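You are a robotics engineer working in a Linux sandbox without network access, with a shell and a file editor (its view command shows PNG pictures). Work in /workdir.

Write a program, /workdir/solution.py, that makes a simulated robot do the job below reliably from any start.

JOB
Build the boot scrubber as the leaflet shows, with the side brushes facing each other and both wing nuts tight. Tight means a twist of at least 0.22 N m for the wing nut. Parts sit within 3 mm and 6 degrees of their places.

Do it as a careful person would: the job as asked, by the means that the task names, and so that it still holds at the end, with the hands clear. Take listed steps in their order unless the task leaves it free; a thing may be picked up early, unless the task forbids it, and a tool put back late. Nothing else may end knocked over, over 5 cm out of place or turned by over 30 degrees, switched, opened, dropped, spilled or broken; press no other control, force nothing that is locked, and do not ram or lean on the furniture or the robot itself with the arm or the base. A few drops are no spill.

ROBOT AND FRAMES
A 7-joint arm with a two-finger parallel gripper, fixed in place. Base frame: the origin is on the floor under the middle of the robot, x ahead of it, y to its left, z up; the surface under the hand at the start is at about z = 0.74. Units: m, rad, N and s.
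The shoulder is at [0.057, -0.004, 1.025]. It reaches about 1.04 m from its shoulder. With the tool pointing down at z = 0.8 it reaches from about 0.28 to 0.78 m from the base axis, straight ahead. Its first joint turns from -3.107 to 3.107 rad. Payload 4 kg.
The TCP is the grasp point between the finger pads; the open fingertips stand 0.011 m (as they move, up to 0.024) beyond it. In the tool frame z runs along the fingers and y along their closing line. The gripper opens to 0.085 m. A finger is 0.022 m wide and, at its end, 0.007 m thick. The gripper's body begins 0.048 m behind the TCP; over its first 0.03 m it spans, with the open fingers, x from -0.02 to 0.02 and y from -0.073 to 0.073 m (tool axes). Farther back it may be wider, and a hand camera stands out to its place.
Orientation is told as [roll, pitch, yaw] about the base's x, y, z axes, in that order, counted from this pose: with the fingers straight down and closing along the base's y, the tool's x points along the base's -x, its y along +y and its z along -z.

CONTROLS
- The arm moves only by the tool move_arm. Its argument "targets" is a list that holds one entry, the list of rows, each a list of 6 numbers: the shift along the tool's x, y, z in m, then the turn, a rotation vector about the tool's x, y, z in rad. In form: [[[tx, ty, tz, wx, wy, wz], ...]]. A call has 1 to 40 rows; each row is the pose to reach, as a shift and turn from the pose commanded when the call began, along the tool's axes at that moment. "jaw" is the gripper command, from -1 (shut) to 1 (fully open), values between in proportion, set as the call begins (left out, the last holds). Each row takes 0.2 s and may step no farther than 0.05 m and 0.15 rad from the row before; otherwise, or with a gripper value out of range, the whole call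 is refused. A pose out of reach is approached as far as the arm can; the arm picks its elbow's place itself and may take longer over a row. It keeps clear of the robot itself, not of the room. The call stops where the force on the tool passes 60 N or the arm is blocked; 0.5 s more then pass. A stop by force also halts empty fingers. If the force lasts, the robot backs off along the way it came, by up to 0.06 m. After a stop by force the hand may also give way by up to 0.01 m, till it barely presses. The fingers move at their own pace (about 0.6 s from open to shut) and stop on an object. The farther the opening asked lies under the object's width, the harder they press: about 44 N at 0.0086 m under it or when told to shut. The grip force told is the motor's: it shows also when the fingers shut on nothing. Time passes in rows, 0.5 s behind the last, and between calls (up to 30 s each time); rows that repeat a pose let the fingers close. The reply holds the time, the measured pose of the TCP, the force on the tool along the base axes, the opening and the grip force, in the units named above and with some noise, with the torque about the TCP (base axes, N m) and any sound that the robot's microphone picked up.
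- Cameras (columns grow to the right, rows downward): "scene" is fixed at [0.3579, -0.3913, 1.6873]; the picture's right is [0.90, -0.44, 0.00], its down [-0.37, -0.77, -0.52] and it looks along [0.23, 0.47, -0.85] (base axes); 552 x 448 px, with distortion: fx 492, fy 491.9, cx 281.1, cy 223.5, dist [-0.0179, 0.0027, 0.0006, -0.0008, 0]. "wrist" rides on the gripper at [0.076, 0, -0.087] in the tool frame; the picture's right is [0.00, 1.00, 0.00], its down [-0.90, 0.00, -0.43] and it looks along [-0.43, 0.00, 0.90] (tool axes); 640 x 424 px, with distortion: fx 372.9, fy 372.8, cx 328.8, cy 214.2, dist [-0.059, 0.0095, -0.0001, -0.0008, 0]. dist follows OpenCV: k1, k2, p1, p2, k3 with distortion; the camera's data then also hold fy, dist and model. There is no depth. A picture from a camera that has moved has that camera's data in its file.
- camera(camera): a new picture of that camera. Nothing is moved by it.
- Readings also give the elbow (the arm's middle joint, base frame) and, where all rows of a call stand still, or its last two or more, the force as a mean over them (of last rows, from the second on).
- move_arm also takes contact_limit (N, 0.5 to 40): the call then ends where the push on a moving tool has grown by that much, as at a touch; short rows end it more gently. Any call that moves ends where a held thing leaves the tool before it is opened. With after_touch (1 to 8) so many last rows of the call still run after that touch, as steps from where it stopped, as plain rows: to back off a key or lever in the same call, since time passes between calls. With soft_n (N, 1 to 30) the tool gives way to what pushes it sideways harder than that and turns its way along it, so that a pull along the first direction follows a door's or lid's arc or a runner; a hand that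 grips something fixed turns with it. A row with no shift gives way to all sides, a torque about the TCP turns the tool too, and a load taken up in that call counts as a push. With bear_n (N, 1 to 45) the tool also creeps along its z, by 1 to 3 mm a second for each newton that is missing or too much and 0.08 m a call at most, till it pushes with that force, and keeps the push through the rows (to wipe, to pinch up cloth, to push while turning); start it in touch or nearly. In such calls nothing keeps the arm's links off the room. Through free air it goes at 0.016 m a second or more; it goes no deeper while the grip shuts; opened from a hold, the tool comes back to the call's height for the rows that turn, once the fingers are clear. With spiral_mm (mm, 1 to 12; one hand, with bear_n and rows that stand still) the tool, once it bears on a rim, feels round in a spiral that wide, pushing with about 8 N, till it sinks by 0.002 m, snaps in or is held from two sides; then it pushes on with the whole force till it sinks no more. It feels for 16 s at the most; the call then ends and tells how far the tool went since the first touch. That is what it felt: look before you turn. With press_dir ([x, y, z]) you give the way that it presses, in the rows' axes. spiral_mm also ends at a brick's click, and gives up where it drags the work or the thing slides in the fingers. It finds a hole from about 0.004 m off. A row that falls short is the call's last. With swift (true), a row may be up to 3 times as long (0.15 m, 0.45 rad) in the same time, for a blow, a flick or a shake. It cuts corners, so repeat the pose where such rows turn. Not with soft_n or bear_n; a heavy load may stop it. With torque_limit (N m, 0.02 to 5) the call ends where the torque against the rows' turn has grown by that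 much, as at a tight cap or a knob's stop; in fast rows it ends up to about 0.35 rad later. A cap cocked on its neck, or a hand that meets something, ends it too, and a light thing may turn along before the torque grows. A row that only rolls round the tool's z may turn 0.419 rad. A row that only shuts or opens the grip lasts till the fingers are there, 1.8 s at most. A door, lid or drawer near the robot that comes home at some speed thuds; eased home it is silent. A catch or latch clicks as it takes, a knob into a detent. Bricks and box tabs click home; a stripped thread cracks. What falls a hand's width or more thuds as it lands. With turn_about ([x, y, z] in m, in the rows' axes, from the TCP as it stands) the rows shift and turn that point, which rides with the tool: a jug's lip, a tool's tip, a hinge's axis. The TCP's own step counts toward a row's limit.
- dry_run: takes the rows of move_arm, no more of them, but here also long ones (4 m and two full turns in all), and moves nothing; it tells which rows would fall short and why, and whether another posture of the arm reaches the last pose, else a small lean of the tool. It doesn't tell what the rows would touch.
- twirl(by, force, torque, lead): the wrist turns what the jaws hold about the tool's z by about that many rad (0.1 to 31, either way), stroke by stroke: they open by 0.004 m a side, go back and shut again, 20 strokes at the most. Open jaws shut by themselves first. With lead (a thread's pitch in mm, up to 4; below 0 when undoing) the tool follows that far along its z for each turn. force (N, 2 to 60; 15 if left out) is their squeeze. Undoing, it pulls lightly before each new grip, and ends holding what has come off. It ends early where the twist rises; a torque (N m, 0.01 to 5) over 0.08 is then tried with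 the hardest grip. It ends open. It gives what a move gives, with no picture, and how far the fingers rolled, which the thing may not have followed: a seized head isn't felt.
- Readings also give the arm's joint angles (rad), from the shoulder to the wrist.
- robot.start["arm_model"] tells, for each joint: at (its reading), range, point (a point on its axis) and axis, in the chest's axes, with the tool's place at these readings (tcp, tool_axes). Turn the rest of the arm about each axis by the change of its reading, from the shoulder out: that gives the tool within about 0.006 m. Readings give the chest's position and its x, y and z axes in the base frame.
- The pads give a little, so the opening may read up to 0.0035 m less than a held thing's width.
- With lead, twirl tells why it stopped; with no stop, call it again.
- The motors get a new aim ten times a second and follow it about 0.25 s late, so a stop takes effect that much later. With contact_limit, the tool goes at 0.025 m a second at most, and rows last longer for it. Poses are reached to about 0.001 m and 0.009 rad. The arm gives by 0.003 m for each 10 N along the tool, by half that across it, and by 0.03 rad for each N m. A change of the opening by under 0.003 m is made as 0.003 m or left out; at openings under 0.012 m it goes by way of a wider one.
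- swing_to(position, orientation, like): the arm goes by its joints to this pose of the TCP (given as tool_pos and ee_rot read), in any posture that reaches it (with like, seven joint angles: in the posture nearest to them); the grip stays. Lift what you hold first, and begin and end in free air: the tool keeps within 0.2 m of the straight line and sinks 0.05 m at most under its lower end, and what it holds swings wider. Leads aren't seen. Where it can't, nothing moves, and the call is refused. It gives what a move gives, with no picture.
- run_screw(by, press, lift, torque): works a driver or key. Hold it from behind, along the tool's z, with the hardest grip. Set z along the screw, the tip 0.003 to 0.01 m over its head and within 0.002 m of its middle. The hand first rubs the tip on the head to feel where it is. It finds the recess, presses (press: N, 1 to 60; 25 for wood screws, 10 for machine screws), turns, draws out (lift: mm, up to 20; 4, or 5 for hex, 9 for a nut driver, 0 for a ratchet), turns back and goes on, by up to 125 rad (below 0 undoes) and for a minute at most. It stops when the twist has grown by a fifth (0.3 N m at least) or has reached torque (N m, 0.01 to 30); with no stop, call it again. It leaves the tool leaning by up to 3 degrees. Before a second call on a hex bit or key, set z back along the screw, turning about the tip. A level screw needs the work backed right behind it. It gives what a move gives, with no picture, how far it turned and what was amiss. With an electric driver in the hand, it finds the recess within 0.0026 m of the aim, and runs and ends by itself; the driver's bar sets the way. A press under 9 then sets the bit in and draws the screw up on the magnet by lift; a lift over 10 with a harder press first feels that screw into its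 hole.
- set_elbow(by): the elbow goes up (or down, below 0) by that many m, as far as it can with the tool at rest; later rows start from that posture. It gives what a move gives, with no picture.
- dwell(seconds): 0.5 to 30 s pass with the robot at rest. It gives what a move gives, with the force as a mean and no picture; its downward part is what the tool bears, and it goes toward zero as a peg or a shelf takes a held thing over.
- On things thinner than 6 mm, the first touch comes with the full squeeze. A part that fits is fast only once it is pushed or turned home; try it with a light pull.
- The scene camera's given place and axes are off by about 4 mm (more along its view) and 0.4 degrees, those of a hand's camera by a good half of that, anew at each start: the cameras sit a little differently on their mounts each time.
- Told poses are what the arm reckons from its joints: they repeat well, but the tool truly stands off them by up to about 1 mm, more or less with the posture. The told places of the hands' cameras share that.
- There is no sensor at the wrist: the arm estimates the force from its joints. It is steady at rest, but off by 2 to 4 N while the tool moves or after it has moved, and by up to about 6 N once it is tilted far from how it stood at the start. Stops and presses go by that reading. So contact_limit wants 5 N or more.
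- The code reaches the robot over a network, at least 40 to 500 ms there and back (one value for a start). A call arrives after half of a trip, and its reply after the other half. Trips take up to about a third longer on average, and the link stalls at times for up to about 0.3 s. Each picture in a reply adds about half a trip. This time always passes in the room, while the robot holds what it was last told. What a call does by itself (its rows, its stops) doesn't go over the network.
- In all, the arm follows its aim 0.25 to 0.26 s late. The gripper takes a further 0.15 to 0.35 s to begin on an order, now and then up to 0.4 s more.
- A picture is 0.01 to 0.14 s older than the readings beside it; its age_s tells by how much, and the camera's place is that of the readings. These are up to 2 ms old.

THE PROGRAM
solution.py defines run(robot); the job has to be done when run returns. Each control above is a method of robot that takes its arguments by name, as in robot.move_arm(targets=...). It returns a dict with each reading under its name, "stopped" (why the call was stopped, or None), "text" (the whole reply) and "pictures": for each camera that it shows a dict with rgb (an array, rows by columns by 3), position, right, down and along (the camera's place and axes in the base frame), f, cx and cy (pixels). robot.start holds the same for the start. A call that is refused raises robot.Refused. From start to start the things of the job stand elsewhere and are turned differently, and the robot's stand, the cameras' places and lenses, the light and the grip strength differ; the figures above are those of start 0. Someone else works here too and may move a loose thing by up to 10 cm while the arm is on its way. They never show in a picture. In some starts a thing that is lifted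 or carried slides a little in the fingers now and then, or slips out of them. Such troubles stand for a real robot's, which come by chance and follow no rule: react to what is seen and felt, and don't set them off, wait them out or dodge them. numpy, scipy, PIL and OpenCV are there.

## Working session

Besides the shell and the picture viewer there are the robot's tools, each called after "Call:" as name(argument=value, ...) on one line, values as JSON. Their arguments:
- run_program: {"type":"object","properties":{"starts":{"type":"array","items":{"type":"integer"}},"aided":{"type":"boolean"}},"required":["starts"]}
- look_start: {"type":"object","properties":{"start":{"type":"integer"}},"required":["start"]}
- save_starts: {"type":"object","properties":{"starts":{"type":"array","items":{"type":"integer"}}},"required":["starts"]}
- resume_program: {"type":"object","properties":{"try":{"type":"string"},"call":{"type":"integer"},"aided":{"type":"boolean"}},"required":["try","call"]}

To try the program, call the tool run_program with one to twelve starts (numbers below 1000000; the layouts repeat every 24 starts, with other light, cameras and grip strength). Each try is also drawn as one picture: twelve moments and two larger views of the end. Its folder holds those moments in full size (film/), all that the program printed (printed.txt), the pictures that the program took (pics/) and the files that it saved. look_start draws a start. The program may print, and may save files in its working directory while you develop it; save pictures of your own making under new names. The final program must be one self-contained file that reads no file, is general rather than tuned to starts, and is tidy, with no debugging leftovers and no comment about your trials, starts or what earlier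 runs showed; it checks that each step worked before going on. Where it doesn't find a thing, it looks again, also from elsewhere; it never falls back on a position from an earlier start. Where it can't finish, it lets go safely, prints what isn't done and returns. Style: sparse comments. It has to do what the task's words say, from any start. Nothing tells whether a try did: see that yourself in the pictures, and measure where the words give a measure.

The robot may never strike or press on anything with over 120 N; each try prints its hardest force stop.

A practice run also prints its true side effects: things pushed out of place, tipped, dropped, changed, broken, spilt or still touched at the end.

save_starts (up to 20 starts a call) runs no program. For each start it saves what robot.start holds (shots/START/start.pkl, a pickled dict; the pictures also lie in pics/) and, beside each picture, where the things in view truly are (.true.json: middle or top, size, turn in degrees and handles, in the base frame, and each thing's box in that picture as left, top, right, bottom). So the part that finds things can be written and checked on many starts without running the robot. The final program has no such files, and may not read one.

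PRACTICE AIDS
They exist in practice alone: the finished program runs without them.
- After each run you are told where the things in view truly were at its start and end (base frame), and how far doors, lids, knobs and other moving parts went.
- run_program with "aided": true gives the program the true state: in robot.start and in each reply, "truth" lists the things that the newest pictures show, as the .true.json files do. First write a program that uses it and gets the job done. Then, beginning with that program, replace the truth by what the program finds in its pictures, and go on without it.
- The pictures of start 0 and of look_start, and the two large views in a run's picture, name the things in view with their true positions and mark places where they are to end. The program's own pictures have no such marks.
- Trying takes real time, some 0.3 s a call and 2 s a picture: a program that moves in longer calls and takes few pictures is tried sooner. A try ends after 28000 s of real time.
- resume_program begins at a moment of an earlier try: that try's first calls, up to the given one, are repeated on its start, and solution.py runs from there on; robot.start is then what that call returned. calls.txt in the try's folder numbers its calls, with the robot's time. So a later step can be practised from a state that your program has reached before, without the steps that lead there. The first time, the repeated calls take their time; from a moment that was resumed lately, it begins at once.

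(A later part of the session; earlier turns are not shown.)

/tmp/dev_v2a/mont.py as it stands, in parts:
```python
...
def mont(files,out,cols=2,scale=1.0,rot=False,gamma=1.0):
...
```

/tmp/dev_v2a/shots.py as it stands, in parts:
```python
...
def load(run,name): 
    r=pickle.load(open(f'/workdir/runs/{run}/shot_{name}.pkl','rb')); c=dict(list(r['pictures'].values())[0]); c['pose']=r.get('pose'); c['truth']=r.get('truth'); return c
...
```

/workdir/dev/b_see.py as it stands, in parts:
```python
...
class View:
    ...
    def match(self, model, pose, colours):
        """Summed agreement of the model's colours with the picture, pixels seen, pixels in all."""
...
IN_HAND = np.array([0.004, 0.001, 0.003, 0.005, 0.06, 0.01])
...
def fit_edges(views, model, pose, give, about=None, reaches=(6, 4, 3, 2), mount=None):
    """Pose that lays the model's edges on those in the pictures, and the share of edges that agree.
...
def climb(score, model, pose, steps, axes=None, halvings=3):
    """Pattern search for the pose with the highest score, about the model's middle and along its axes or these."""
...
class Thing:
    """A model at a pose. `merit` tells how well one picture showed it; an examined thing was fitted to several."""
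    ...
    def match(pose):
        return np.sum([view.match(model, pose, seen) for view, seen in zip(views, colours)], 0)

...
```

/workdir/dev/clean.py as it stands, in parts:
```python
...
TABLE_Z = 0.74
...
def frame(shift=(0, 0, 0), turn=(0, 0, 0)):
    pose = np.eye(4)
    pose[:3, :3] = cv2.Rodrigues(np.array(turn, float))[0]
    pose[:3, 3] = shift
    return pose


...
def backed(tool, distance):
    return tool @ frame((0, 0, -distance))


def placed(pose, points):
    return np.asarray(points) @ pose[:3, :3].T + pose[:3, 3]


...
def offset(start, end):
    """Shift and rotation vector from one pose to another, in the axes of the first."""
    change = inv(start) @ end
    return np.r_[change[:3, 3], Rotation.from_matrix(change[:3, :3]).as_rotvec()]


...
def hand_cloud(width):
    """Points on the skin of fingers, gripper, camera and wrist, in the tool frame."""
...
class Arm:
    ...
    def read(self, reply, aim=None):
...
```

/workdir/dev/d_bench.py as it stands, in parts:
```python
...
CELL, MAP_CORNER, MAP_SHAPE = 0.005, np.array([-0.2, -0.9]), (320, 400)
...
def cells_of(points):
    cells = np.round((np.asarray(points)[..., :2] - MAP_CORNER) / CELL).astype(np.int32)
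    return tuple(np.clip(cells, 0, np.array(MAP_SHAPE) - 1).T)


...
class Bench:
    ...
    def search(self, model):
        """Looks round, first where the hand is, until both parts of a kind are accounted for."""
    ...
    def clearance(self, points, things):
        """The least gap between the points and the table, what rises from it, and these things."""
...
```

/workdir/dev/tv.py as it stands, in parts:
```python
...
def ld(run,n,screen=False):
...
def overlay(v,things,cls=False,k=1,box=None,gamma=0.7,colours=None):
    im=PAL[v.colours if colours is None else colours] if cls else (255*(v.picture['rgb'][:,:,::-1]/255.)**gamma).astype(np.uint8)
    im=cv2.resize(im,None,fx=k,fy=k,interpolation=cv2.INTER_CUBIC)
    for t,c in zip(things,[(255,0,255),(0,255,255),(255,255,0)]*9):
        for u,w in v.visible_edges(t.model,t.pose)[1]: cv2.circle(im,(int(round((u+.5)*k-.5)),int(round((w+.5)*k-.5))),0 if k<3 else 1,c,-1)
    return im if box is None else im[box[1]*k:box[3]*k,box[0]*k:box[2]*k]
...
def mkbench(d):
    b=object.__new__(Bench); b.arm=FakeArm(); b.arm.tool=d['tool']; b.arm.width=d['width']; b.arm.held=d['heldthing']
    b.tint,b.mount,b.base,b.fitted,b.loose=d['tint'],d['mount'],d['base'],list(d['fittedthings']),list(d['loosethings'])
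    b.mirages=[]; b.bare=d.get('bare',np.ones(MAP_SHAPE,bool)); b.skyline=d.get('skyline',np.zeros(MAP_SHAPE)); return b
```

```bash
cd /workdir/runs; grep -B8 -A1 "SETBACK the hand met" 022_start41/log.txt | cut -c1-330; sed -n '/\[118\] PLAN/,/\[126\]/p' 022_start41/log.txt | cut -c1-230 | head -12; cd ../dev; cat > t20.py <<'EOF'
from tv import *
import re
v,d=ld('022_start43',22); h=d['heldthing']; before=v.tool@h.pose
_, rough = climb(lambda pose: v.match(h.model, pose, v.colours)[0], h.model, before,(0.004, 0, 0.004, 0, 0.1, 0), axes=v.tool[:3, :3])
fits=[fit_edges([v], h.model, s, IN_HAND, v.tool, (10, 6, 4, 3)) for s in (before,rough)]
print([f[1] for f in fits], [v.match(h.model,f[0],v.colours) for f in fits])
a=overlay(v,[Thing(h.model,f[0]) for f in fits]); c=overlay(v,[],cls=True)
n=[int(m) for m in re.findall(r'look (\d+)',open('/workdir/runs/022_start41/log.txt').read().split('SETBACK')[0])][-1]
v2,d2=ld('022_start41',n); 
sc=cv2.imread('/workdir/runs/022_start41/film.png')
mont([a,c,overlay(v2,d2['loosethings']),sc[600:1024,0:640] if sc.shape[0]>=1024 else cv2.copyMakeBorder(sc[600:,0:640],0,24,0,0,0)],'/workdir/v/a.png',2,1)
EOF
python3 t20.py
```

```text
[97] PLAN spot [0.54, -0.35, 0.77, 0.44, -0.25, 1.06] wing nut [799.1, -237.2, 740.0] yaw -90.2 tilt 0.0 m29  polar [0.77, -0.3, 0.77, -0.44, -0.24, -1.07] w 19.0 open 0.085 0.1s
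[97] PLAN spot [0.54, -0.35, 0.77, 0.44, -0.25, 1.06] wing nut [799.1, -237.2, 740.0] yaw -90.2 tilt 0.0 m29  polar [0.77, -0.3, 0.77, -0.44, -0.24, -1.07] w 19.0 open 0.085 0.1s
[98]    . move 15 {'jaw': 1.0} p [788.3, -179.6, 865.6] r [0.002, 0.504, 1.765] F [1.3, 1.0, 0.6] Mz 0.0 w 0.0853 0.0 q [0.515, 0.005, 1.29, -1.281]
[99]   look 29 t 190
[99] PLAN spot [0.54, -0.35, 0.77, 0.44, -0.25, 1.06] wing nut [799.2, -235.6, 740.0] yaw -90.8 tilt 0.0 m32  polar [0.77, -0.3, 0.77, -0.44, -0.23, -1.08] w 19.0 open 0.085 0.1s
[100]    . move 1 {'jaw': 1.0} p [790.4, -186.3, 848.9] r [0.0, 0.494, 1.757] F [0.7, -0.1, -1.9] Mz 0.07 w 0.0853 0.0 q [0.51, -0.003, 1.276, -1.285]
[101]    . move 5 {'contact_limit': 12} p [792.7, -200.3, 822.7] r [-0.005, 0.494, 1.756] F [-1.2, -0.1, -2.1] Mz 0.07 w 0.0853 0.1 q [0.504, -0.007, 1.222, -1.285] stopped in row 3: the force on the tool changed by as much as was asked; the commanded pose now lies on the ro
[101] EXTRA stopped in row 3: the force on the tool changed by as much as was asked; the commanded pose now lies on the ro
[101] SETBACK the hand met something on its way in
[102]    . move 1 {'jaw': 1.0} p [792.7, -200.5, 823.1] r [-0.005, 0.494, 1.756] F [-0.9, -0.3, -1.8] Mz 0.07 w 0.0853 0.1 q [0.504, -0.007, 1.223, -1.285]
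[118] PLAN spot [0.55, -0.34, 0.77, 0.0, 0.45, 0.0] wing nut [799.1, -235.9, 740.0] yaw -90.4 tilt 0.0 m905x  polar [0.77, -0.3, 0.77, -0.4, -0.21, 2.07] w 19.0 open 0.085 0.1s
[118] PLAN spot [0.55, -0.34, 0.77, 0.0, 0.45, 0.0] wing nut [799.1, -235.9, 740.0] yaw -90.4 tilt 0.0 m905x  polar [0.77, -0.3, 0.77, -0.4, -0.21, 2.07] w 19.0 open 0.085 0.1s
[119]    . move 22 {'jaw': 1.0} p [693.5, -185.3, 950.3] r [0.3, 0.047, -2.971] F [-0.2, 1.3, -0.5] Mz -0.16 w 0.0853 0.1 q [0.075, 0.227, 1.211, 0.278]
[120]    . move 18 {'jaw': 1.0} p [788.9, -183.9, 868.2] r [-0.002, -0.454, -1.381] F [0.0, 1.3, 0.3] Mz -0.12 w 0.0853 0.1 q [-0.136, 0.578, 1.389, 1.737]
[121]   look 37 t 256
[121] PLAN spot [0.55, -0.34, 0.77, 0.0, 0.45, 0.0] wing nut [799.1, -235.9, 740.0] yaw -90.4 tilt 0.0 m0x  polar [0.77, -0.3, 0.77, -0.4, -0.21, 2.07] w 19.0 open 0.085 0.1s
[122]    . move 1 {'jaw': 1.0} p [790.6, -191.8, 850.7] r [-0.002, -0.454, -1.381] F [-1.5, -0.7, -1.0] Mz -0.02 w 0.0853 0.0 q [-0.134, 0.578, 1.36, 1.735]
[123]    . move 5 {'contact_limit': 12} p [798.1, -230.4, 768.6] r [-0.002, -0.452, -1.381] F [-0.3, 1.3, 1.0] Mz 0.14 w 0.0853 0.1 q [-0.122, 0.576, 1.262, 1.752]
[124]    . move 1 {'jaw': -1.0} p [798.1, -230.2, 769.5] r [-0.002, -0.45, -1.373] F [-1.2, 1.8, -1.0] Mz 0.18 w 0.0184 40.9 q [-0.124, 0.576, 1.255, 1.758]
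[125]    . move 26  p [574.2, -182.4, 825.4] r [-0.003, -0.454, 2.801] F [2.0, 0.8, -1.8] Mz 0.22 w 0.0184 40.3 q [0.082, -0.065, 1.712, 0.035]
[126]    . move 3 {'contact_limit': 7} p [574.3, -182.5, 769.9] r [-0.003, -0.454, 2.803] F [-0.9, 1.5, 0.8] Mz -0.19 w 0.0184 40.6 q [0.08, -0.068, 1.613, 0.037]
[0.6732743815403931, 0.8286202401896853] [(5073.200000047684, np.int64(5258), np.int64(6165)), (7984.599999785423, np.int64(8748), np.int64(11594))]
```

View /workdir/v/a.png

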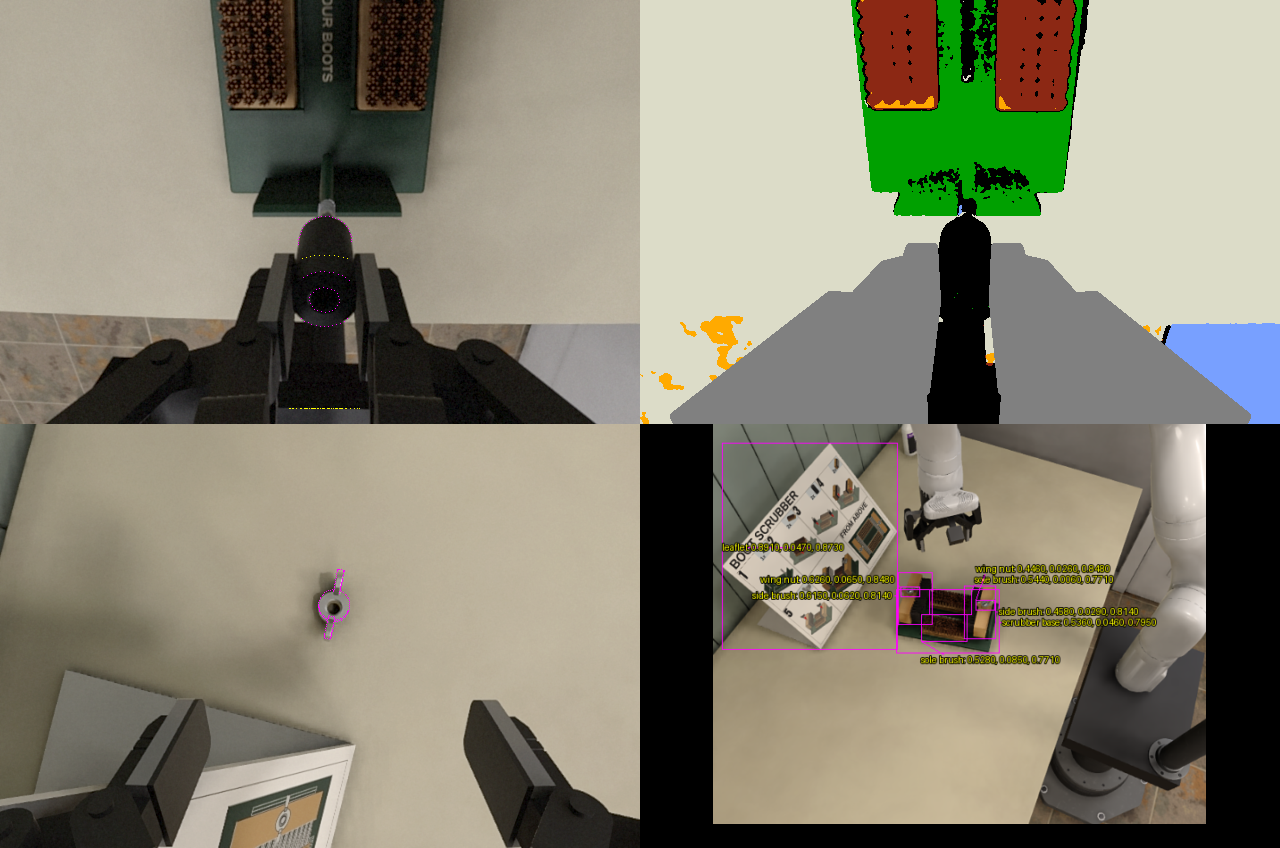

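```bash
cd /workdir/dev; grep -h "HOLD" ../runs/0{16,17,19,20,21,22}_*/log.txt | python3 -c "
import sys,re,numpy as np
rows=[]
for l in sys.stdin:
    m=re.search(r'HOLD (.*?) ([\d.]+) mid (\[.*?\]) turn (\[.*?\])',l)
    if m: rows.append((m[1],float(m[2]),eval(m[3]),eval(m[4])))
print(len(rows))
for n in set(r[0] for r in rows):
    s=[r[1] for r in rows if r[0]==n]; print(n,len(s),np.percentile(s,[0,2,10,50]))
for r in rows:
    if np.linalg.norm(r[2])>4.5 or np.linalg.norm(r[3])>5: print(r)
"; cat > t21.py <<'EOF'
from tv import *
from scipy.ndimage import distance_transform_edt
v,d=ld('022_start41',29); b=mkbench(d); sky=d['skyline'].astype(float)
tool=frame([.7927,-.2003,.8227]); tool[:3,:3]=Rotation.from_euler('xyz',[-0.005, 0.494, 1.756]).as_matrix()@np.diag([-1,1,-1])
P=placed(tool,hand_cloud(.085))
for sy in (3,6,12,20,40):
    b.skyline=np.minimum(distance_transform_edt(sky>0,(3*CELL,sy*CELL)),.3)
    g=P[:,2]-TABLE_Z-b.skyline[cells_of(P)]; k=g.argmin(); print(sy,g[k],P[k],hand_cloud(.085)[k], [round(b.clearance(placed(backed(tool,-x),hand_cloud(.085)),[]),3) for x in (.03,.06)])
i,j=cells_of(np.array([.85,-.16]))
for r in range(i-14,i+15,2): print(round(r*CELL+MAP_CORNER[0],3),''.join('#' if x else '.' for x in sky[r,j-14:j+15]>0))
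print((j-14)*CELL+MAP_CORNER[1])
EOF
python3 t21.py; grep -h -o '"name": "leaflet".*' ../shots/17/*.true.json | head -1 | cut -c1-300; python3 -c "
import json,glob
for f in glob.glob('/workdir/shots/17/**/*.true.json',recursive=True):
    d=json.load(open(f)); d=d if isinstance(d,list) else d.get('things',d)
    print([t for t in d if 'leaf' in t['name']])"
```

```text
493
riser sleeve 115 [0.41  0.49  0.528 0.67 ]
side brush 124 [0.73   0.8346 0.873  0.91  ]
wing nut 104 [0.35   0.4018 0.63   0.73  ]
sole brush 150 [0.52   0.5498 0.62   0.69  ]
('side brush', 0.93, [-8.4, 0.1, -0.7], [0.0, 0.0, -0.1])
('side brush', 0.94, [0.2, 0.1, 5.8], [-0.1, 0.0, 0.0])
('side brush', 0.95, [-11.2, 0.1, 2.0], [0.1, 3.2, 0.2])
('sole brush', 0.77, [-5.0, 0.5, 0.0], [0.0, 0.0, 0.1])
('sole brush', 0.77, [-3.9, -0.1, 3.7], [-0.1, 0.0, 0.2])
('side brush', 0.92, [-9.0, 0.0, -0.4], [-0.1, 0.0, -0.1])
('sole brush', 0.67, [1.2, 0.3, 5.3], [0.0, -10.4, -0.3])
('side brush', 0.91, [0.2, -0.4, 8.5], [0.0, 0.0, -0.1])
('sole brush', 0.65, [0.7, 0.3, 7.7], [0.0, -9.0, 0.2])
('sole brush', 0.68, [0.9, -0.2, 3.8], [0.0, -9.4, -0.2])
('sole brush', 0.72, [1.5, -0.2, 8.4], [0.0, -10.6, -0.3])
('sole brush', 0.7, [0.2, -0.4, 6.3], [0.0, 0.0, 0.3])
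('sole brush', 0.71, [1.3, -0.2, 8.7], [0.0, -8.2, 0.1])
('sole brush', 0.68, [1.6, 0.4, 4.5], [0.0, -9.6, -0.1])
('sole brush', 0.75, [0.9, 0.5, 6.3], [0.0, -10.2, 0.0])
('sole brush', 0.7, [0.0, -0.5, 8.5], [0.0, 0.0, 0.1])
('sole brush', 0.66, [0.3, 0.4, 1.8], [0.0, -11.4, 0.0])
('sole brush', 0.64, [2.0, 0.6, 4.7], [0.0, -10.2, 0.0])
('side brush', 0.94, [0.4, 0.3, 6.2], [-0.1, 0.0, 0.0])
('sole brush', 0.62, [3.5, 0.1, 12.0], [0.0, -10.7, 0.0])
('sole brush', 0.74, [0.8, -0.3, 7.6], [0.0, -10.1, -0.1])
('side brush', 0.93, [0.1, 0.1, 5.7], [-0.1, 0.0, 0.2])
('wing nut', 0.53, [-3.0, -1.1, -0.5], [0.0, 14.8, 0.3])
('sole brush', 0.67, [1.7, 0.2, 3.7], [0.0, -10.4, 0.0])
('sole brush', 0.76, [-2.0, -0.1, -2.3], [0.0, 10.2, 0.2])
('sole brush', 0.7, [1.5, 0.2, 4.8], [0.0, -10.3, -0.2])
('sole brush', 0.69, [1.5, -0.1, 7.9], [0.0, -8.0, 0.2])
('sole brush', 0.73, [1.3, 0.0, 7.5], [0.0, -7.6, 0.2])
('sole brush', 0.71, [0.1, -0.2, 8.6], [0.0, 0.0, 0.1])
('sole brush', 0.65, [-1.0, -0.1, 4.7], [0.0, 0.0, 0.1])
('sole brush', 0.71, [1.0, 0.1, 7.2], [0.0, -8.8, -0.3])
('sole brush', 0.61, [-0.1, 0.3, 11.8], [0.0, 0.0, 0.0])
('sole brush', 0.74, [-5.0, -0.1, 0.0], [0.0, 0.0, 0.0])
('sole brush', 0.72, [1.0, 0.1, 8.6], [0.0, -9.8, 0.1])
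('sole brush', 0.68, [2.2, -0.1, 3.3], [0.0, -9.8, 0.2])
('sole brush', 0.69, [1.9, -0.7, 5.7], [0.0, -10.7, -0.2])
('sole brush', 0.71, [1.2, 0.8, 7.9], [0.0, -9.8, 0.1])
('sole brush', 0.67, [1.7, 0.2, 5.6], [0.0, -9.4, -0.1])
('side brush', 0.94, [-0.2, -0.4, 5.0], [-0.1, 0.0, 0.0])
('sole brush', 0.74, [1.4, 0.3, 6.4], [0.0, -10.2, 0.0])
('sole brush', 0.71, [2.8, 0.2, 7.0], [0.0, -9.1, -0.1])
('sole brush', 0.66, [1.6, 0.3, 3.8], [0.0, -9.7, 0.3])
('riser sleeve', 0.83, [-0.7, 0.0, -34.2], [-0.1, 36.5, 0.1])
3 0.02157270979905923 [ 0.80999848 -0.11481182  0.88157271] [-0.04326114 -0.03319544 -0.09      ] [np.float64(0.022), np.float64(0.018)]
6 -0.03638431965813205 [ 0.82784317 -0.13134075  0.87854424] [-0.0275    -0.0476314 -0.078    ] [np.float64(-0.031), np.float64(-0.033)]
12 -0.11252920619087614 [ 0.86289854 -0.13950697  0.86747079] [-0.02      -0.0805    -0.0612193] [np.float64(-0.054), np.float64(-0.061)]
20 -0.15752920619087613 [ 0.86289854 -0.13950697  0.86747079] [-0.02      -0.0805    -0.0612193] [np.float64(-0.066), np.float64(-0.061)]
40 -0.15752920619087613 [ 0.86289854 -0.13950697  0.86747079] [-0.02      -0.0805    -0.0612193] [np.float64(-0.091), np.float64(-0.082)]
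0.78 ................#############
0.79 ................#############
0.8 ................#############
0.81 ...............##############
0.82 ...............##############
0.83 ...............##############
0.84 ...............##############
0.85 ...............##############
0.86 ...............##############
0.87 ...............##############
0.88 ..............###############
0.89 ..............###############
0.9 ..............###############
0.91 .............################
0.92 ............#################
-0.22999999999999998
[]
[]grep: ../shots/17/*.true.json: No such file or directory
```

```bash
cd /workdir/runs; grep "HOLD sole" 0{16,17,19,20,21,22}_*/log.txt | grep -E "turn \[[^,]*, -?(1[0-9]|[7-9])\.|mid \[[^,]*,[^,]*, ([5-9]|1[0-9])\." | sed 's/log.txt://' | cut -c1-170
```

```text
017_start1/[26] HOLD sole brush 0.67 mid [1.2, 0.3, 5.3] turn [0.0, -10.4, -0.3] err [0.9, -1.0, -4.8] tyaw 176.0 ttilt 0
017_start15/[71] HOLD sole brush 0.65 mid [0.7, 0.3, 7.7] turn [0.0, -9.0, 0.2] err [1.2, -0.3, -6.2] tyaw -2.0 ttilt 0
017_start15/[115] HOLD sole brush 0.68 mid [0.9, -0.2, 3.8] turn [0.0, -9.4, -0.2] err [1.0, 0.1, -4.0] tyaw -1.0 ttilt 1
017_start22/[27] HOLD sole brush 0.72 mid [1.5, -0.2, 8.4] turn [0.0, -10.6, -0.3] err [0.1, 0.6, -8.5] tyaw 29.0 ttilt 0
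017_start23/[35] HOLD sole brush 0.7 mid [0.2, -0.4, 6.3] turn [0.0, 0.0, 0.3] err [-0.3, 0.2, -2.1] tyaw 83.0 ttilt 1
019_start11/[34] HOLD sole brush 0.71 mid [1.3, -0.2, 8.7] turn [0.0, -8.2, 0.1] err [0.8, -0.9, -7.7] tyaw -51.0 ttilt 0
019_start19/[47] HOLD sole brush 0.68 mid [1.6, 0.4, 4.5] turn [0.0, -9.6, -0.1] err [1.2, -0.1, -5.0] tyaw -178.0 ttilt 0
019_start2/[87] HOLD sole brush 0.75 mid [0.9, 0.5, 6.3] turn [0.0, -10.2, 0.0] err [0.1, -0.2, -6.1] tyaw 11.0 ttilt 0
019_start5/[35] HOLD sole brush 0.7 mid [0.0, -0.5, 8.5] turn [0.0, 0.0, 0.1] err [-2.2, 0.2, -2.5] tyaw 88.0 ttilt 0
020_start1/[26] HOLD sole brush 0.66 mid [0.3, 0.4, 1.8] turn [0.0, -11.4, 0.0] err [1.3, -0.1, -2.2] tyaw 175.0 ttilt 0
020_start1/[56] HOLD sole brush 0.64 mid [2.0, 0.6, 4.7] turn [0.0, -10.2, 0.0] err [1.7, -0.8, -4.7] tyaw 176.0 ttilt 0
020_start18/[28] HOLD sole brush 0.62 mid [3.5, 0.1, 12.0] turn [0.0, -10.7, 0.0] err [2.1, -0.1, -4.4] tyaw -25.0 ttilt 1
020_start18/[52] HOLD sole brush 0.74 mid [0.8, -0.3, 7.6] turn [0.0, -10.1, -0.1] err [1.9, -0.2, -8.2] tyaw 156.0 ttilt 0
020_start4/[72] HOLD sole brush 0.67 mid [1.7, 0.2, 3.7] turn [0.0, -10.4, 0.0] err [1.5, 1.6, -3.8] tyaw 43.0 ttilt 0
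020_start4/[74] HOLD sole brush 0.76 mid [-2.0, -0.1, -2.3] turn [0.0, 10.2, 0.2] err [0.7, 0.3, -1.8] tyaw 43.0 ttilt 10
020_start4/[76] HOLD sole brush 0.7 mid [1.5, 0.2, 4.8] turn [0.0, -10.3, -0.2] err [1.2, 0.3, -6.4] tyaw 43.0 ttilt 0
021_start25/[26] HOLD sole brush 0.69 mid [1.5, -0.1, 7.9] turn [0.0, -8.0, 0.2] 
021_start26/[67] HOLD sole brush 0.73 mid [1.3, 0.0, 7.5] turn [0.0, -7.6, 0.2] 
021_start27/[46] HOLD sole brush 0.71 mid [0.1, -0.2, 8.6] turn [0.0, 0.0, 0.1] 
021_start30/[27] HOLD sole brush 0.71 mid [1.0, 0.1, 7.2] turn [0.0, -8.8, -0.3] 
021_start30/[41] HOLD sole brush 0.61 mid [-0.1, 0.3, 11.8] turn [0.0, 0.0, 0.0] 
021_start35/[26] HOLD sole brush 0.72 mid [1.0, 0.1, 8.6] turn [0.0, -9.8, 0.1] 
021_start35/[40] HOLD sole brush 0.68 mid [2.2, -0.1, 3.3] turn [0.0, -9.8, 0.2] 
022_start38/[84] HOLD sole brush 0.69 mid [1.9, -0.7, 5.7] turn [0.0, -10.7, -0.2] 
022_start39/[53] HOLD sole brush 0.71 mid [1.2, 0.8, 7.9] turn [0.0, -9.8, 0.1] 
022_start39/[78] HOLD sole brush 0.67 mid [1.7, 0.2, 5.6] turn [0.0, -9.4, -0.1] 
022_start41/[40] HOLD sole brush 0.74 mid [1.4, 0.3, 6.4] turn [0.0, -10.2, 0.0] 
022_start42/[28] HOLD sole brush 0.71 mid [2.8, 0.2, 7.0] turn [0.0, -9.1, -0.1] 
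022_start43/[46] HOLD sole brush 0.66 mid [1.6, 0.3, 3.8] turn [0.0, -9.7, 0.3] 
```

```bash
cd /workdir/dev; cat > t22.py <<'EOF'
from tv import *
import re,glob
def holds(pat):
    for f in sorted(glob.glob(f'/workdir/runs/{pat}/log.txt')):
        for l in open(f):
            m=re.search(r'look (\d+)',l)
            if m: n=int(m[1])
            m=re.match(r'\[(\d+)\] HOLD (.*?) ([\d.]+) mid',l)
            if m: yield f.split('/')[-2],int(m[1]),n,m[2]
if __name__=='__main__':
  ims=[]
  for run,call in (('017_start22',27),('019_start2',87),('020_start18',52),('021_start30',41)):
    n=[x[2] for x in holds(run) if x[1]==call][0]
    v,d=ld(run,n); h=d['heldthing']; before=v.tool@h.pose
    _, rough = climb(lambda pose: v.match(h.model, pose, v.colours)[0], h.model, before,(0.004, 0, 0.004, 0, 0.1, 0), axes=v.tool[:3, :3])
    fits=[fit_edges([v], h.model, s, IN_HAND, v.tool, (10, 6, 4, 3)) for s in (before,rough)]
    print([(round(f[1],2),np.round(offset(before,f[0]),3)) for f in fits], [v.match(h.model,f[0],v.colours) for f in fits], np.round(offset(before,rough),3))
    bx=(200,0,460,424)
    ims+=[overlay(v,[Thing(h.model,before)],box=bx,k=2),overlay(v,[Thing(h.model,f[0]) for f in fits],box=bx,k=2)]
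  mont(ims[:6],'/workdir/v/a.png',3,0.85)
EOF
python3 t22.py
```

```text
[(0.6, array([-0.001, -0.001, -0.001, -0.   ,  0.019,  0.003])), (0.7, array([ 0.002, -0.   , -0.008,  0.   , -0.185,  0.006]))] [(30768.400022268295, np.int64(37573), np.int64(41544)), (31631.800005078316, np.int64(35342), np.int64(37861))] [ 0.002 -0.    -0.007 -0.    -0.1    0.   ]
[(0.61, array([-0.   ,  0.   , -0.001, -0.   , -0.021, -0.003])), (0.75, array([-0.002, -0.001, -0.006, -0.   ,  0.178, -0.   ]))] [(29951.200013279915, np.int64(37185), np.int64(40847)), (30350.900000989437, np.int64(35334), np.int64(37889))] [-0.003  0.    -0.007  0.     0.088 -0.   ]
[(0.63, array([ 0.001,  0.   , -0.001, -0.001, -0.011,  0.003])), (0.74, array([ 0.003, -0.   , -0.007, -0.   , -0.176,  0.001]))] [(28804.500019729137, np.int64(36675), np.int64(39615)), (29072.40000641346, np.int64(34540), np.int64(35995))] [ 0.002 -0.    -0.005 -0.    -0.112  0.   ]
[(0.53, array([-0.001,  0.   , -0.008,  0.   ,  0.072, -0.005])), (0.62, array([ 0.   ,  0.   , -0.011, -0.   , -0.013, -0.001]))] [(26617.900013029575, np.int64(34257), np.int64(37028)), (27651.200005173683, np.int64(33364), np.int64(35687))] [ 0.001 -0.    -0.011 -0.    -0.038  0.   ]
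```

View /workdir/v/a.png

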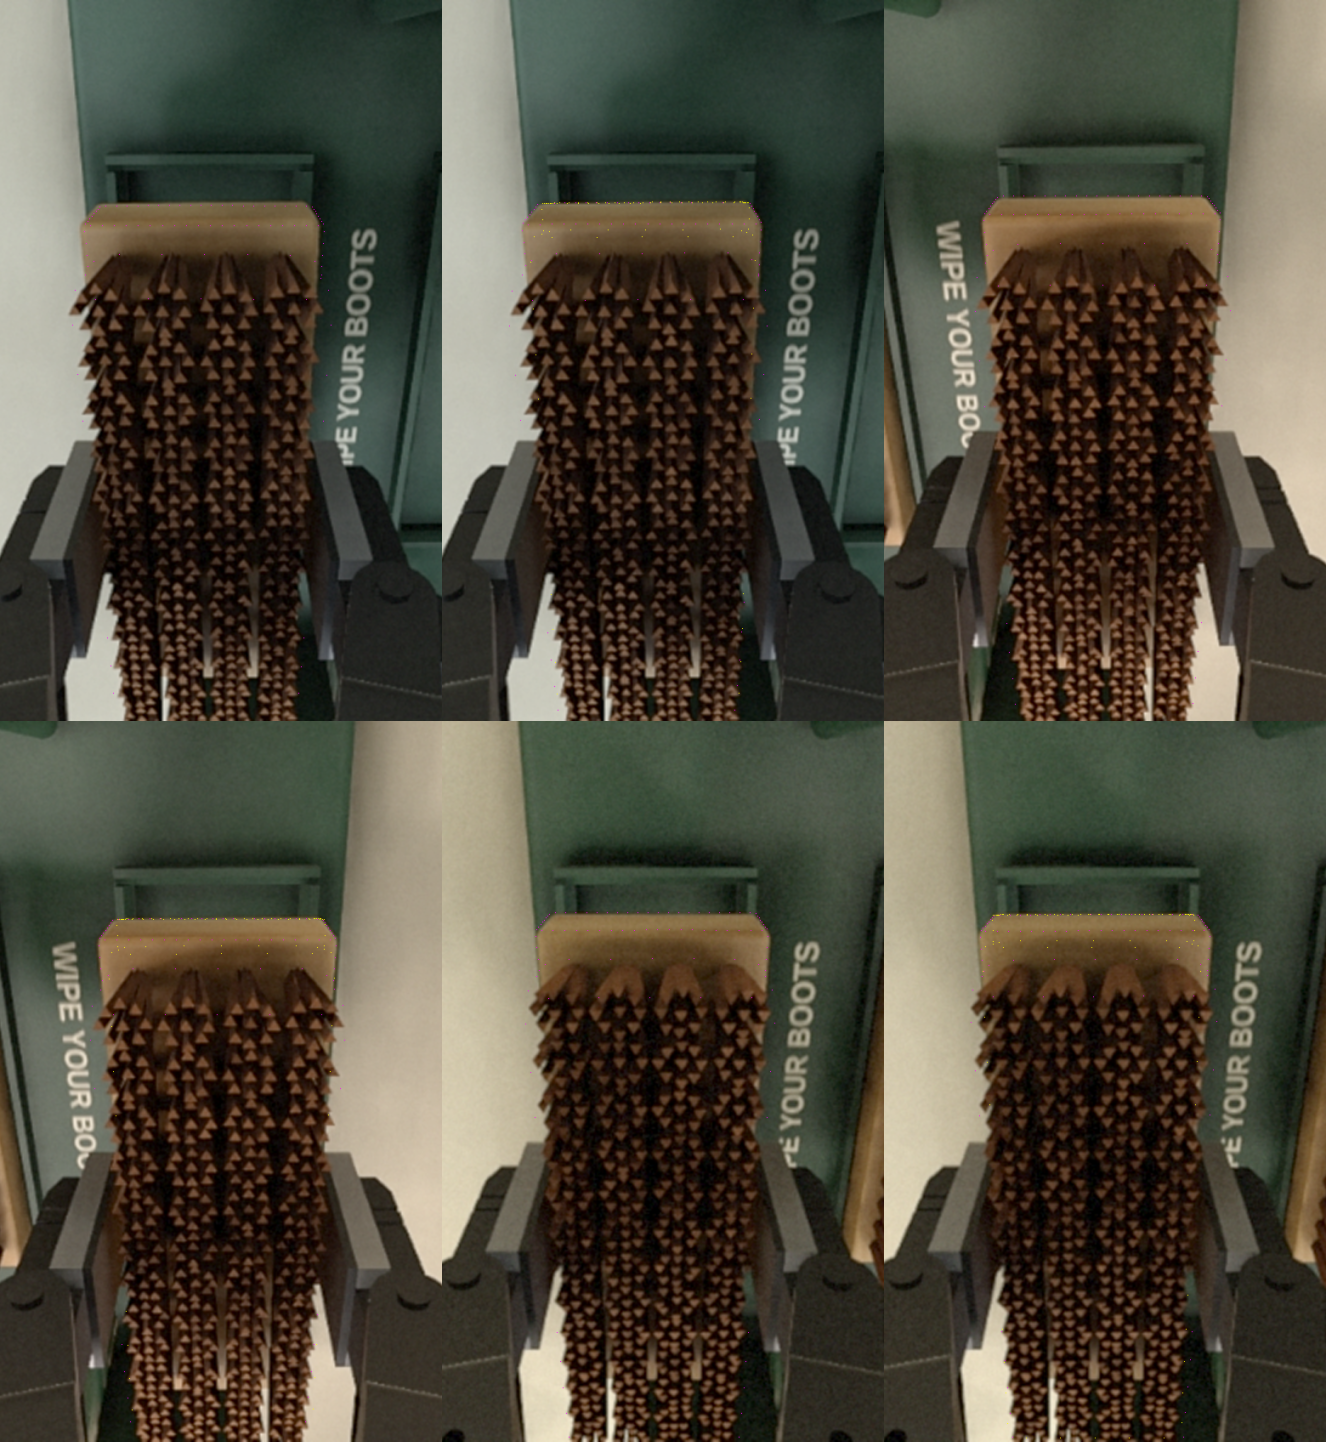

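```bash
cd /workdir/dev; cat > t23.py <<'EOF'
from t22 import *
out=[]
for pat in ('016_*','017_*','019_*','020_*'):
  for run,call,n,name in holds(pat):
    v,d=ld(run,n); h=d['heldthing']; before=v.tool@h.pose
    c=[t for t in d['truth'] or [] if t['name']==name]
    if not c: continue
    mid=placed(before,h.model.middle); t=min(c,key=lambda t:norm(t['centre']-mid))
    _, rough = climb(lambda pose: v.match(h.model, pose, v.colours)[0], h.model, before,(0.004, 0, 0.004, 0, 0.1, 0), axes=v.tool[:3, :3])
    _, rough2 = climb(lambda pose: v.match(h.model, pose, v.colours)[0], h.model, before,(0.004, 0, 0.004, 0, 0, 0), axes=v.tool[:3, :3])
    fits=[fit_edges([v], h.model, s, g, v.tool, (10, 6, 4, 3)) for s,g in ((before,IN_HAND),(rough,IN_HAND),(before,IN_HAND*[1,1,1,1,0,1]),(rough2,IN_HAND*[1,1,1,1,0,1]))]
    R=v.tool[:3,:3]
    out.append(dict(run=run,call=call,n=n,name=name,true=R.T@(t['centre']-mid),ttilt=t['tilt'],btilt=np.degrees(np.arccos(min(before[2,2],1))),fits=[(s,R.T@(placed(p,h.model.middle)-t['centre']),np.degrees(np.arccos(min(p[2,2],1)))) for p,s in fits]))
pickle.dump(out,open('/tmp/holds.pkl','wb'))
EOF
time python3 t23.py; python3 - <<'EOF'
import pickle,numpy as np
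o=pickle.load(open('/tmp/holds.pkl','rb')); print(len(o))
f=lambda v:np.round(np.array(v)*1e3,1).tolist()
print('real slides')
for r in o:
    tt=min(r['ttilt'],180-r['ttilt'])
    if np.linalg.norm(r['true'])>.003 or abs(tt-r['btilt'])>2: print(r['run'][2:],r['name'][:6],f(r['true']),tt,round(r['btilt']),'|',*[f"{s:.2f} {f(e[[0,2]])} {t:.0f} |" for s,e,t in r['fits']])
for n in set(r['name'] for r in o):
    for k in range(4):
        e=np.array([r['fits'][k][1] for r in o if r['name']==n]); print(n,k,len(e),'med',f(np.median(e,0)),'p95',f(np.percentile(abs(e),95,0)),'max',f(abs(e).max(0)), 'share',np.round(np.percentile([r['fits'][k][0] for r in o if r['name']==n],[0,5,50]),2))
EOF
```

```text
282
real slides
6_start0 side b [-0.2, 0.0, 5.4] 0 0 | 0.93 [0.2, -1.1] 0 | 0.94 [0.2, -1.0] 0 | 0.92 [0.2, -1.1] 0 | 0.94 [0.2, -1.0] 0 |
6_start12 side b [-9.9, -1.1, -0.2] 1 0 | 0.43 [10.8, -0.5] 0 | 0.94 [1.5, -0.6] 0 | 0.45 [10.9, -0.5] 0 | 0.91 [1.5, -0.4] 0 |
6_start16 side b [0.4, -0.3, 6.9] 0 0 | 0.94 [-0.2, -1.1] 0 | 0.94 [-0.2, -1.0] 0 | 0.94 [-0.2, -1.1] 0 | 0.94 [-0.2, -1.0] 0 |
6_start18 side b [-1.3, -1.3, 3.8] 0 0 | 0.92 [0.8, -0.8] 0 | 0.92 [0.8, -0.8] 0 | 0.92 [0.8, -0.8] 0 | 0.92 [0.8, -0.8] 0 |
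6_start18 side b [-11.8, -0.7, 2.9] 3 0 | 0.38 [11.4, -3.7] 0 | 0.94 [0.5, -0.9] 3 | 0.39 [11.1, -3.7] 0 | 0.74 [1.1, -2.5] 0 |
6_start20 sole b [-3.0, 0.7, 0.3] 0 0 | 0.41 [1.8, 3.4] 0 | 0.61 [-1.4, 1.3] 2 | 0.44 [1.8, 3.4] 0 | 0.61 [-1.0, 1.4] 0 |
6_start20 sole b [-4.0, -0.1, -1.0] 0 0 | 0.37 [2.0, 2.8] 0 | 0.73 [-1.3, 2.3] 0 | 0.34 [2.1, 2.6] 0 | 0.70 [-1.2, 2.2] 0 |
6_start21 sole b [-3.8, 0.4, 3.9] 1 0 | 0.38 [3.1, -2.3] 2 | 0.72 [-0.5, 1.7] 1 | 0.43 [3.0, -1.0] 0 | 0.74 [-0.4, 1.2] 0 |
6_start4 side b [-9.5, 0.5, 0.6] 1 0 | 0.43 [9.7, -1.2] 1 | 0.93 [0.5, -0.9] 0 | 0.43 [10.2, -1.2] 0 | 0.91 [0.5, -0.9] 0 |
7_start1 sole b [-1.1, -0.7, -4.8] 10 0 | 0.71 [1.2, 5.0] 1 | 0.72 [1.2, 4.8] 1 | 0.69 [1.0, 5.6] 0 | 0.72 [1.1, 4.9] 0 |
7_start1 side b [-0.2, 0.5, 8.8] 0 0 | 0.51 [2.3, -12.6] 1 | 0.92 [0.4, -0.3] 0 | 0.44 [2.2, -12.1] 0 | 0.92 [0.4, -0.3] 0 |
7_start15 sole b [-0.9, -0.3, -7.0] 9 0 | 0.72 [0.9, 7.2] 0 | 0.72 [0.9, 7.1] 0 | 0.74 [0.9, 7.2] 0 | 0.74 [0.9, 7.1] 0 |
7_start15 sole b [-0.4, 0.6, -4.0] 9 0 | 0.71 [0.2, 5.4] 0 | 0.72 [0.1, 5.7] 0 | 0.72 [0.1, 5.5] 0 | 0.72 [0.1, 5.7] 0 |
7_start22 sole b [-0.5, 0.3, -8.4] 10 0 | 0.71 [0.5, 9.3] 1 | 0.72 [1.1, 6.0] 0 | 0.75 [0.5, 8.8] 0 | 0.71 [1.0, 6.2] 0 |
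7_start22 side b [0.1, -0.6, 4.2] 0 0 | 0.94 [-0.2, -0.5] 0 | 0.94 [-0.2, -0.5] 0 | 0.94 [-0.3, -0.5] 0 | 0.94 [-0.3, -0.5] 0 |
7_start23 sole b [0.1, -0.0, 4.2] 1 0 | 0.65 [0.2, 1.3] 0 | 0.64 [-0.2, 4.1] 0 | 0.68 [0.3, 1.2] 0 | 0.66 [-0.1, 3.7] 0 |
7_start3 sole b [0.3, -0.7, 3.0] 0 0 | 0.72 [-0.2, -0.7] 1 | 0.75 [-0.6, 1.5] 0 | 0.79 [-0.4, 0.2] 0 | 0.75 [-0.6, 1.4] 0 |
7_start3 side b [-0.2, 0.6, 4.8] 0 0 | 0.91 [-0.2, -0.6] 0 | 0.90 [-0.2, -0.5] 0 | 0.91 [-0.2, -0.6] 0 | 0.90 [-0.2, -0.5] 0 |
7_start9 sole b [-0.5, 0.3, -3.6] 0 0 | 0.76 [0.2, 2.7] 0 | 0.73 [0.1, 3.3] 1 | 0.74 [0.3, 2.5] 0 | 0.70 [0.2, 3.0] 0 |
9_start11 sole b [-1.3, 0.5, -7.1] 8 0 | 0.76 [1.3, 7.2] 0 | 0.74 [1.1, 8.7] 0 | 0.78 [1.3, 7.3] 0 | 0.76 [1.3, 7.0] 0 |
9_start11 sole b [-0.9, -0.3, 3.7] 0 0 | 0.72 [0.3, 0.1] 0 | 0.60 [1.9, 4.1] 8 | 0.72 [0.3, 0.0] 0 | 0.64 [-0.0, 2.3] 0 |
9_start11 side b [-0.0, -0.3, 3.3] 0 0 | 0.88 [-0.0, -0.3] 0 | 0.88 [-0.1, -0.3] 0 | 0.86 [-0.0, -0.4] 0 | 0.86 [-0.1, -0.4] 0 |
9_start19 sole b [-2.1, 0.1, -4.7] 10 0 | 0.63 [2.2, 4.7] 1 | 0.69 [2.2, 4.0] 0 | 0.71 [2.2, 4.4] 0 | 0.69 [2.2, 3.9] 0 |
9_start2 sole b [-0.3, -0.5, -6.6] 10 0 | 0.63 [0.3, 7.6] 2 | 0.71 [0.7, 4.8] 1 | 0.72 [0.1, 7.7] 0 | 0.72 [0.6, 5.1] 0 |
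9_start5 sole b [-0.1, 1.7, 6.0] 0 0 | 0.58 [0.1, 1.8] 1 | 0.69 [0.1, 2.5] 0 | 0.73 [0.3, 1.6] 0 | 0.71 [0.1, 2.5] 0 |
9_start5 sole b [-0.5, 2.1, -2.2] 0 0 | 0.70 [0.5, 2.3] 0 | 0.70 [0.5, 2.3] 0 | 0.77 [0.5, 2.2] 0 | 0.72 [0.4, 2.8] 0 |
9_start5 sole b [0.2, 1.2, -3.2] 0 0 | 0.68 [-0.2, 2.0] 1 | 0.63 [-0.6, 4.0] 0 | 0.66 [-0.4, 3.1] 0 | 0.58 [-0.8, 5.1] 0 |
9_start8 side b [-1.7, -0.1, 4.0] 0 0 | 0.92 [0.5, -0.6] 0 | 0.92 [0.5, -0.6] 0 | 0.92 [0.5, -0.6] 0 | 0.92 [0.5, -0.6] 0 |
0_start1 sole b [-1.4, -0.8, -1.6] 11 0 | 0.70 [0.9, 4.1] 0 | 0.73 [0.7, 4.9] 0 | 0.69 [0.9, 4.1] 0 | 0.73 [0.6, 5.3] 0 |
0_start1 sole b [-1.2, -0.9, -5.6] 10 0 | 0.51 [1.0, 6.6] 0 | 0.51 [1.0, 6.6] 0 | 0.70 [1.0, 6.4] 0 | 0.70 [1.0, 6.4] 0 |
0_start1 side b [-0.5, 0.1, 5.0] 0 0 | 0.91 [0.3, -0.7] 0 | 0.91 [0.3, -0.6] 0 | 0.91 [0.3, -0.6] 0 | 0.91 [0.3, -0.6] 0 |
0_start12 sole b [2.8, -0.1, -1.2] 0 0 | 0.67 [-2.3, 4.0] 4 | 0.54 [-1.9, 4.2] 1 | 0.72 [-1.5, 2.5] 0 | 0.65 [-1.6, 3.4] 0 |
0_start16 riser  [-0.2, 0.2, -3.4] 0 0 | 0.80 [0.5, 0.1] 0 | 0.79 [0.5, 0.1] 0 | 0.79 [0.5, 0.1] 0 | 0.79 [0.5, 0.1] 0 |
0_start18 sole b [1.6, 0.9, 7.6] 1 0 | 0.30 [-2.9, -4.7] 0 | 0.62 [2.0, 4.4] 11 | 0.28 [-3.1, -4.3] 0 | 0.56 [0.0, 0.6] 0 |
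0_start18 sole b [-2.4, 0.2, -4.0] 10 0 | 0.71 [2.6, 4.1] 2 | 0.64 [2.3, 4.0] 2 | 0.62 [2.3, 4.4] 0 | 0.62 [2.3, 4.3] 0 |
0_start18 sole b [-1.9, 1.2, -6.7] 10 0 | 0.71 [1.8, 7.5] 0 | 0.69 [2.1, 5.9] 0 | 0.71 [1.8, 7.4] 0 | 0.71 [1.8, 7.3] 0 |
0_start18 side b [-1.0, -0.9, 6.2] 0 0 | 0.94 [1.1, -0.6] 0 | 0.94 [1.0, -0.5] 0 | 0.94 [1.1, -0.5] 0 | 0.94 [1.0, -0.5] 0 |
0_start3 wing n [2.8, 1.2, 0.5] 15 0 | 0.43 [-2.1, -0.3] 3 | 0.47 [-5.4, -10.9] 43 | 0.43 [-1.9, -1.5] 0 | 0.43 [-10.2, -17.2] 0 |
0_start4 sole b [-2.3, -0.4, -4.2] 10 0 | 0.70 [2.5, 3.7] 0 | 0.76 [0.4, 1.9] 10 | 0.71 [2.4, 3.9] 0 | 0.72 [2.4, 4.0] 0 |
0_start4 sole b [-1.7, 0.2, -7.1] 10 0 | 0.74 [1.4, 8.8] 1 | 0.68 [-0.0, 3.2] 10 | 0.74 [1.4, 8.4] 0 | 0.67 [1.9, 5.7] 0 |
side brush 0 71 med [0.3, -0.0, -0.7] p95 [1.8, 1.3, 1.4] max [11.4, 1.4, 12.6] share [0.38 0.69 0.92]
side brush 1 71 med [0.3, -0.0, -0.7] p95 [1.1, 1.3, 1.2] max [1.5, 1.4, 1.5] share [0.88 0.89 0.92]
side brush 2 71 med [0.3, -0.0, -0.6] p95 [1.7, 1.3, 1.3] max [11.1, 1.4, 12.1] share [0.39 0.64 0.91]
side brush 3 71 med [0.3, -0.0, -0.6] p95 [1.1, 1.3, 1.3] max [1.5, 1.4, 2.5] share [0.74 0.87 0.91]
wing nut 0 56 med [0.4, 0.0, -0.9] p95 [1.3, 1.3, 1.9] max [2.1, 1.8, 2.5] share [0.34 0.46 0.73]
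wing nut 1 56 med [-4.2, 0.0, 1.2] p95 [12.1, 1.4, 12.5] max [14.0, 1.8, 14.2] share [0.34 0.41 0.57]
wing nut 2 56 med [0.4, 0.0, -1.1] p95 [1.4, 1.5, 2.1] max [1.9, 1.9, 2.4] share [0.33 0.46 0.72]
wing nut 3 56 med [-5.6, 0.1, 2.4] p95 [12.4, 1.3, 14.2] max [16.2, 1.8, 17.2] share [0.22 0.34 0.57]
sole brush 0 89 med [-0.2, -0.1, 1.6] p95 [2.3, 1.3, 7.2] max [3.1, 2.2, 9.3] share [0.3  0.44 0.67]
sole brush 1 89 med [0.1, -0.0, 4.0] p95 [2.1, 1.2, 7.9] max [2.3, 2.2, 8.8] share [0.46 0.52 0.68]
sole brush 2 89 med [-0.1, -0.1, 1.6] p95 [2.1, 1.3, 7.2] max [3.1, 2.3, 8.8] share [0.28 0.46 0.67]
sole brush 3 89 med [-0.4, -0.1, 3.1] p95 [1.9, 1.1, 6.3] max [2.5, 2.2, 8.0] share [0.49 0.52 0.66]
riser sleeve 0 66 med [0.3, -0.1, -0.9] p95 [1.1, 1.1, 2.1] max [1.5, 1.7, 2.4] share [0.53 0.55 0.72]
riser sleeve 1 66 med [0.2, -0.0, -0.9] p95 [1.3, 1.1, 1.9] max [3.7, 1.7, 4.0] share [0.36 0.5  0.72]
riser sleeve 2 66 med [0.1, -0.0, -0.6] p95 [1.1, 1.1, 1.6] max [1.5, 1.7, 2.1] share [0.5  0.54 0.7 ]
riser sleeve 3 66 med [0.0, -0.0, -0.6] p95 [1.1, 1.1, 1.9] max [1.5, 1.7, 2.3] share [0.5  0.53 0.7 ]
real	0m16.685s
user	0m14.510s
sys	0m0.292s
```

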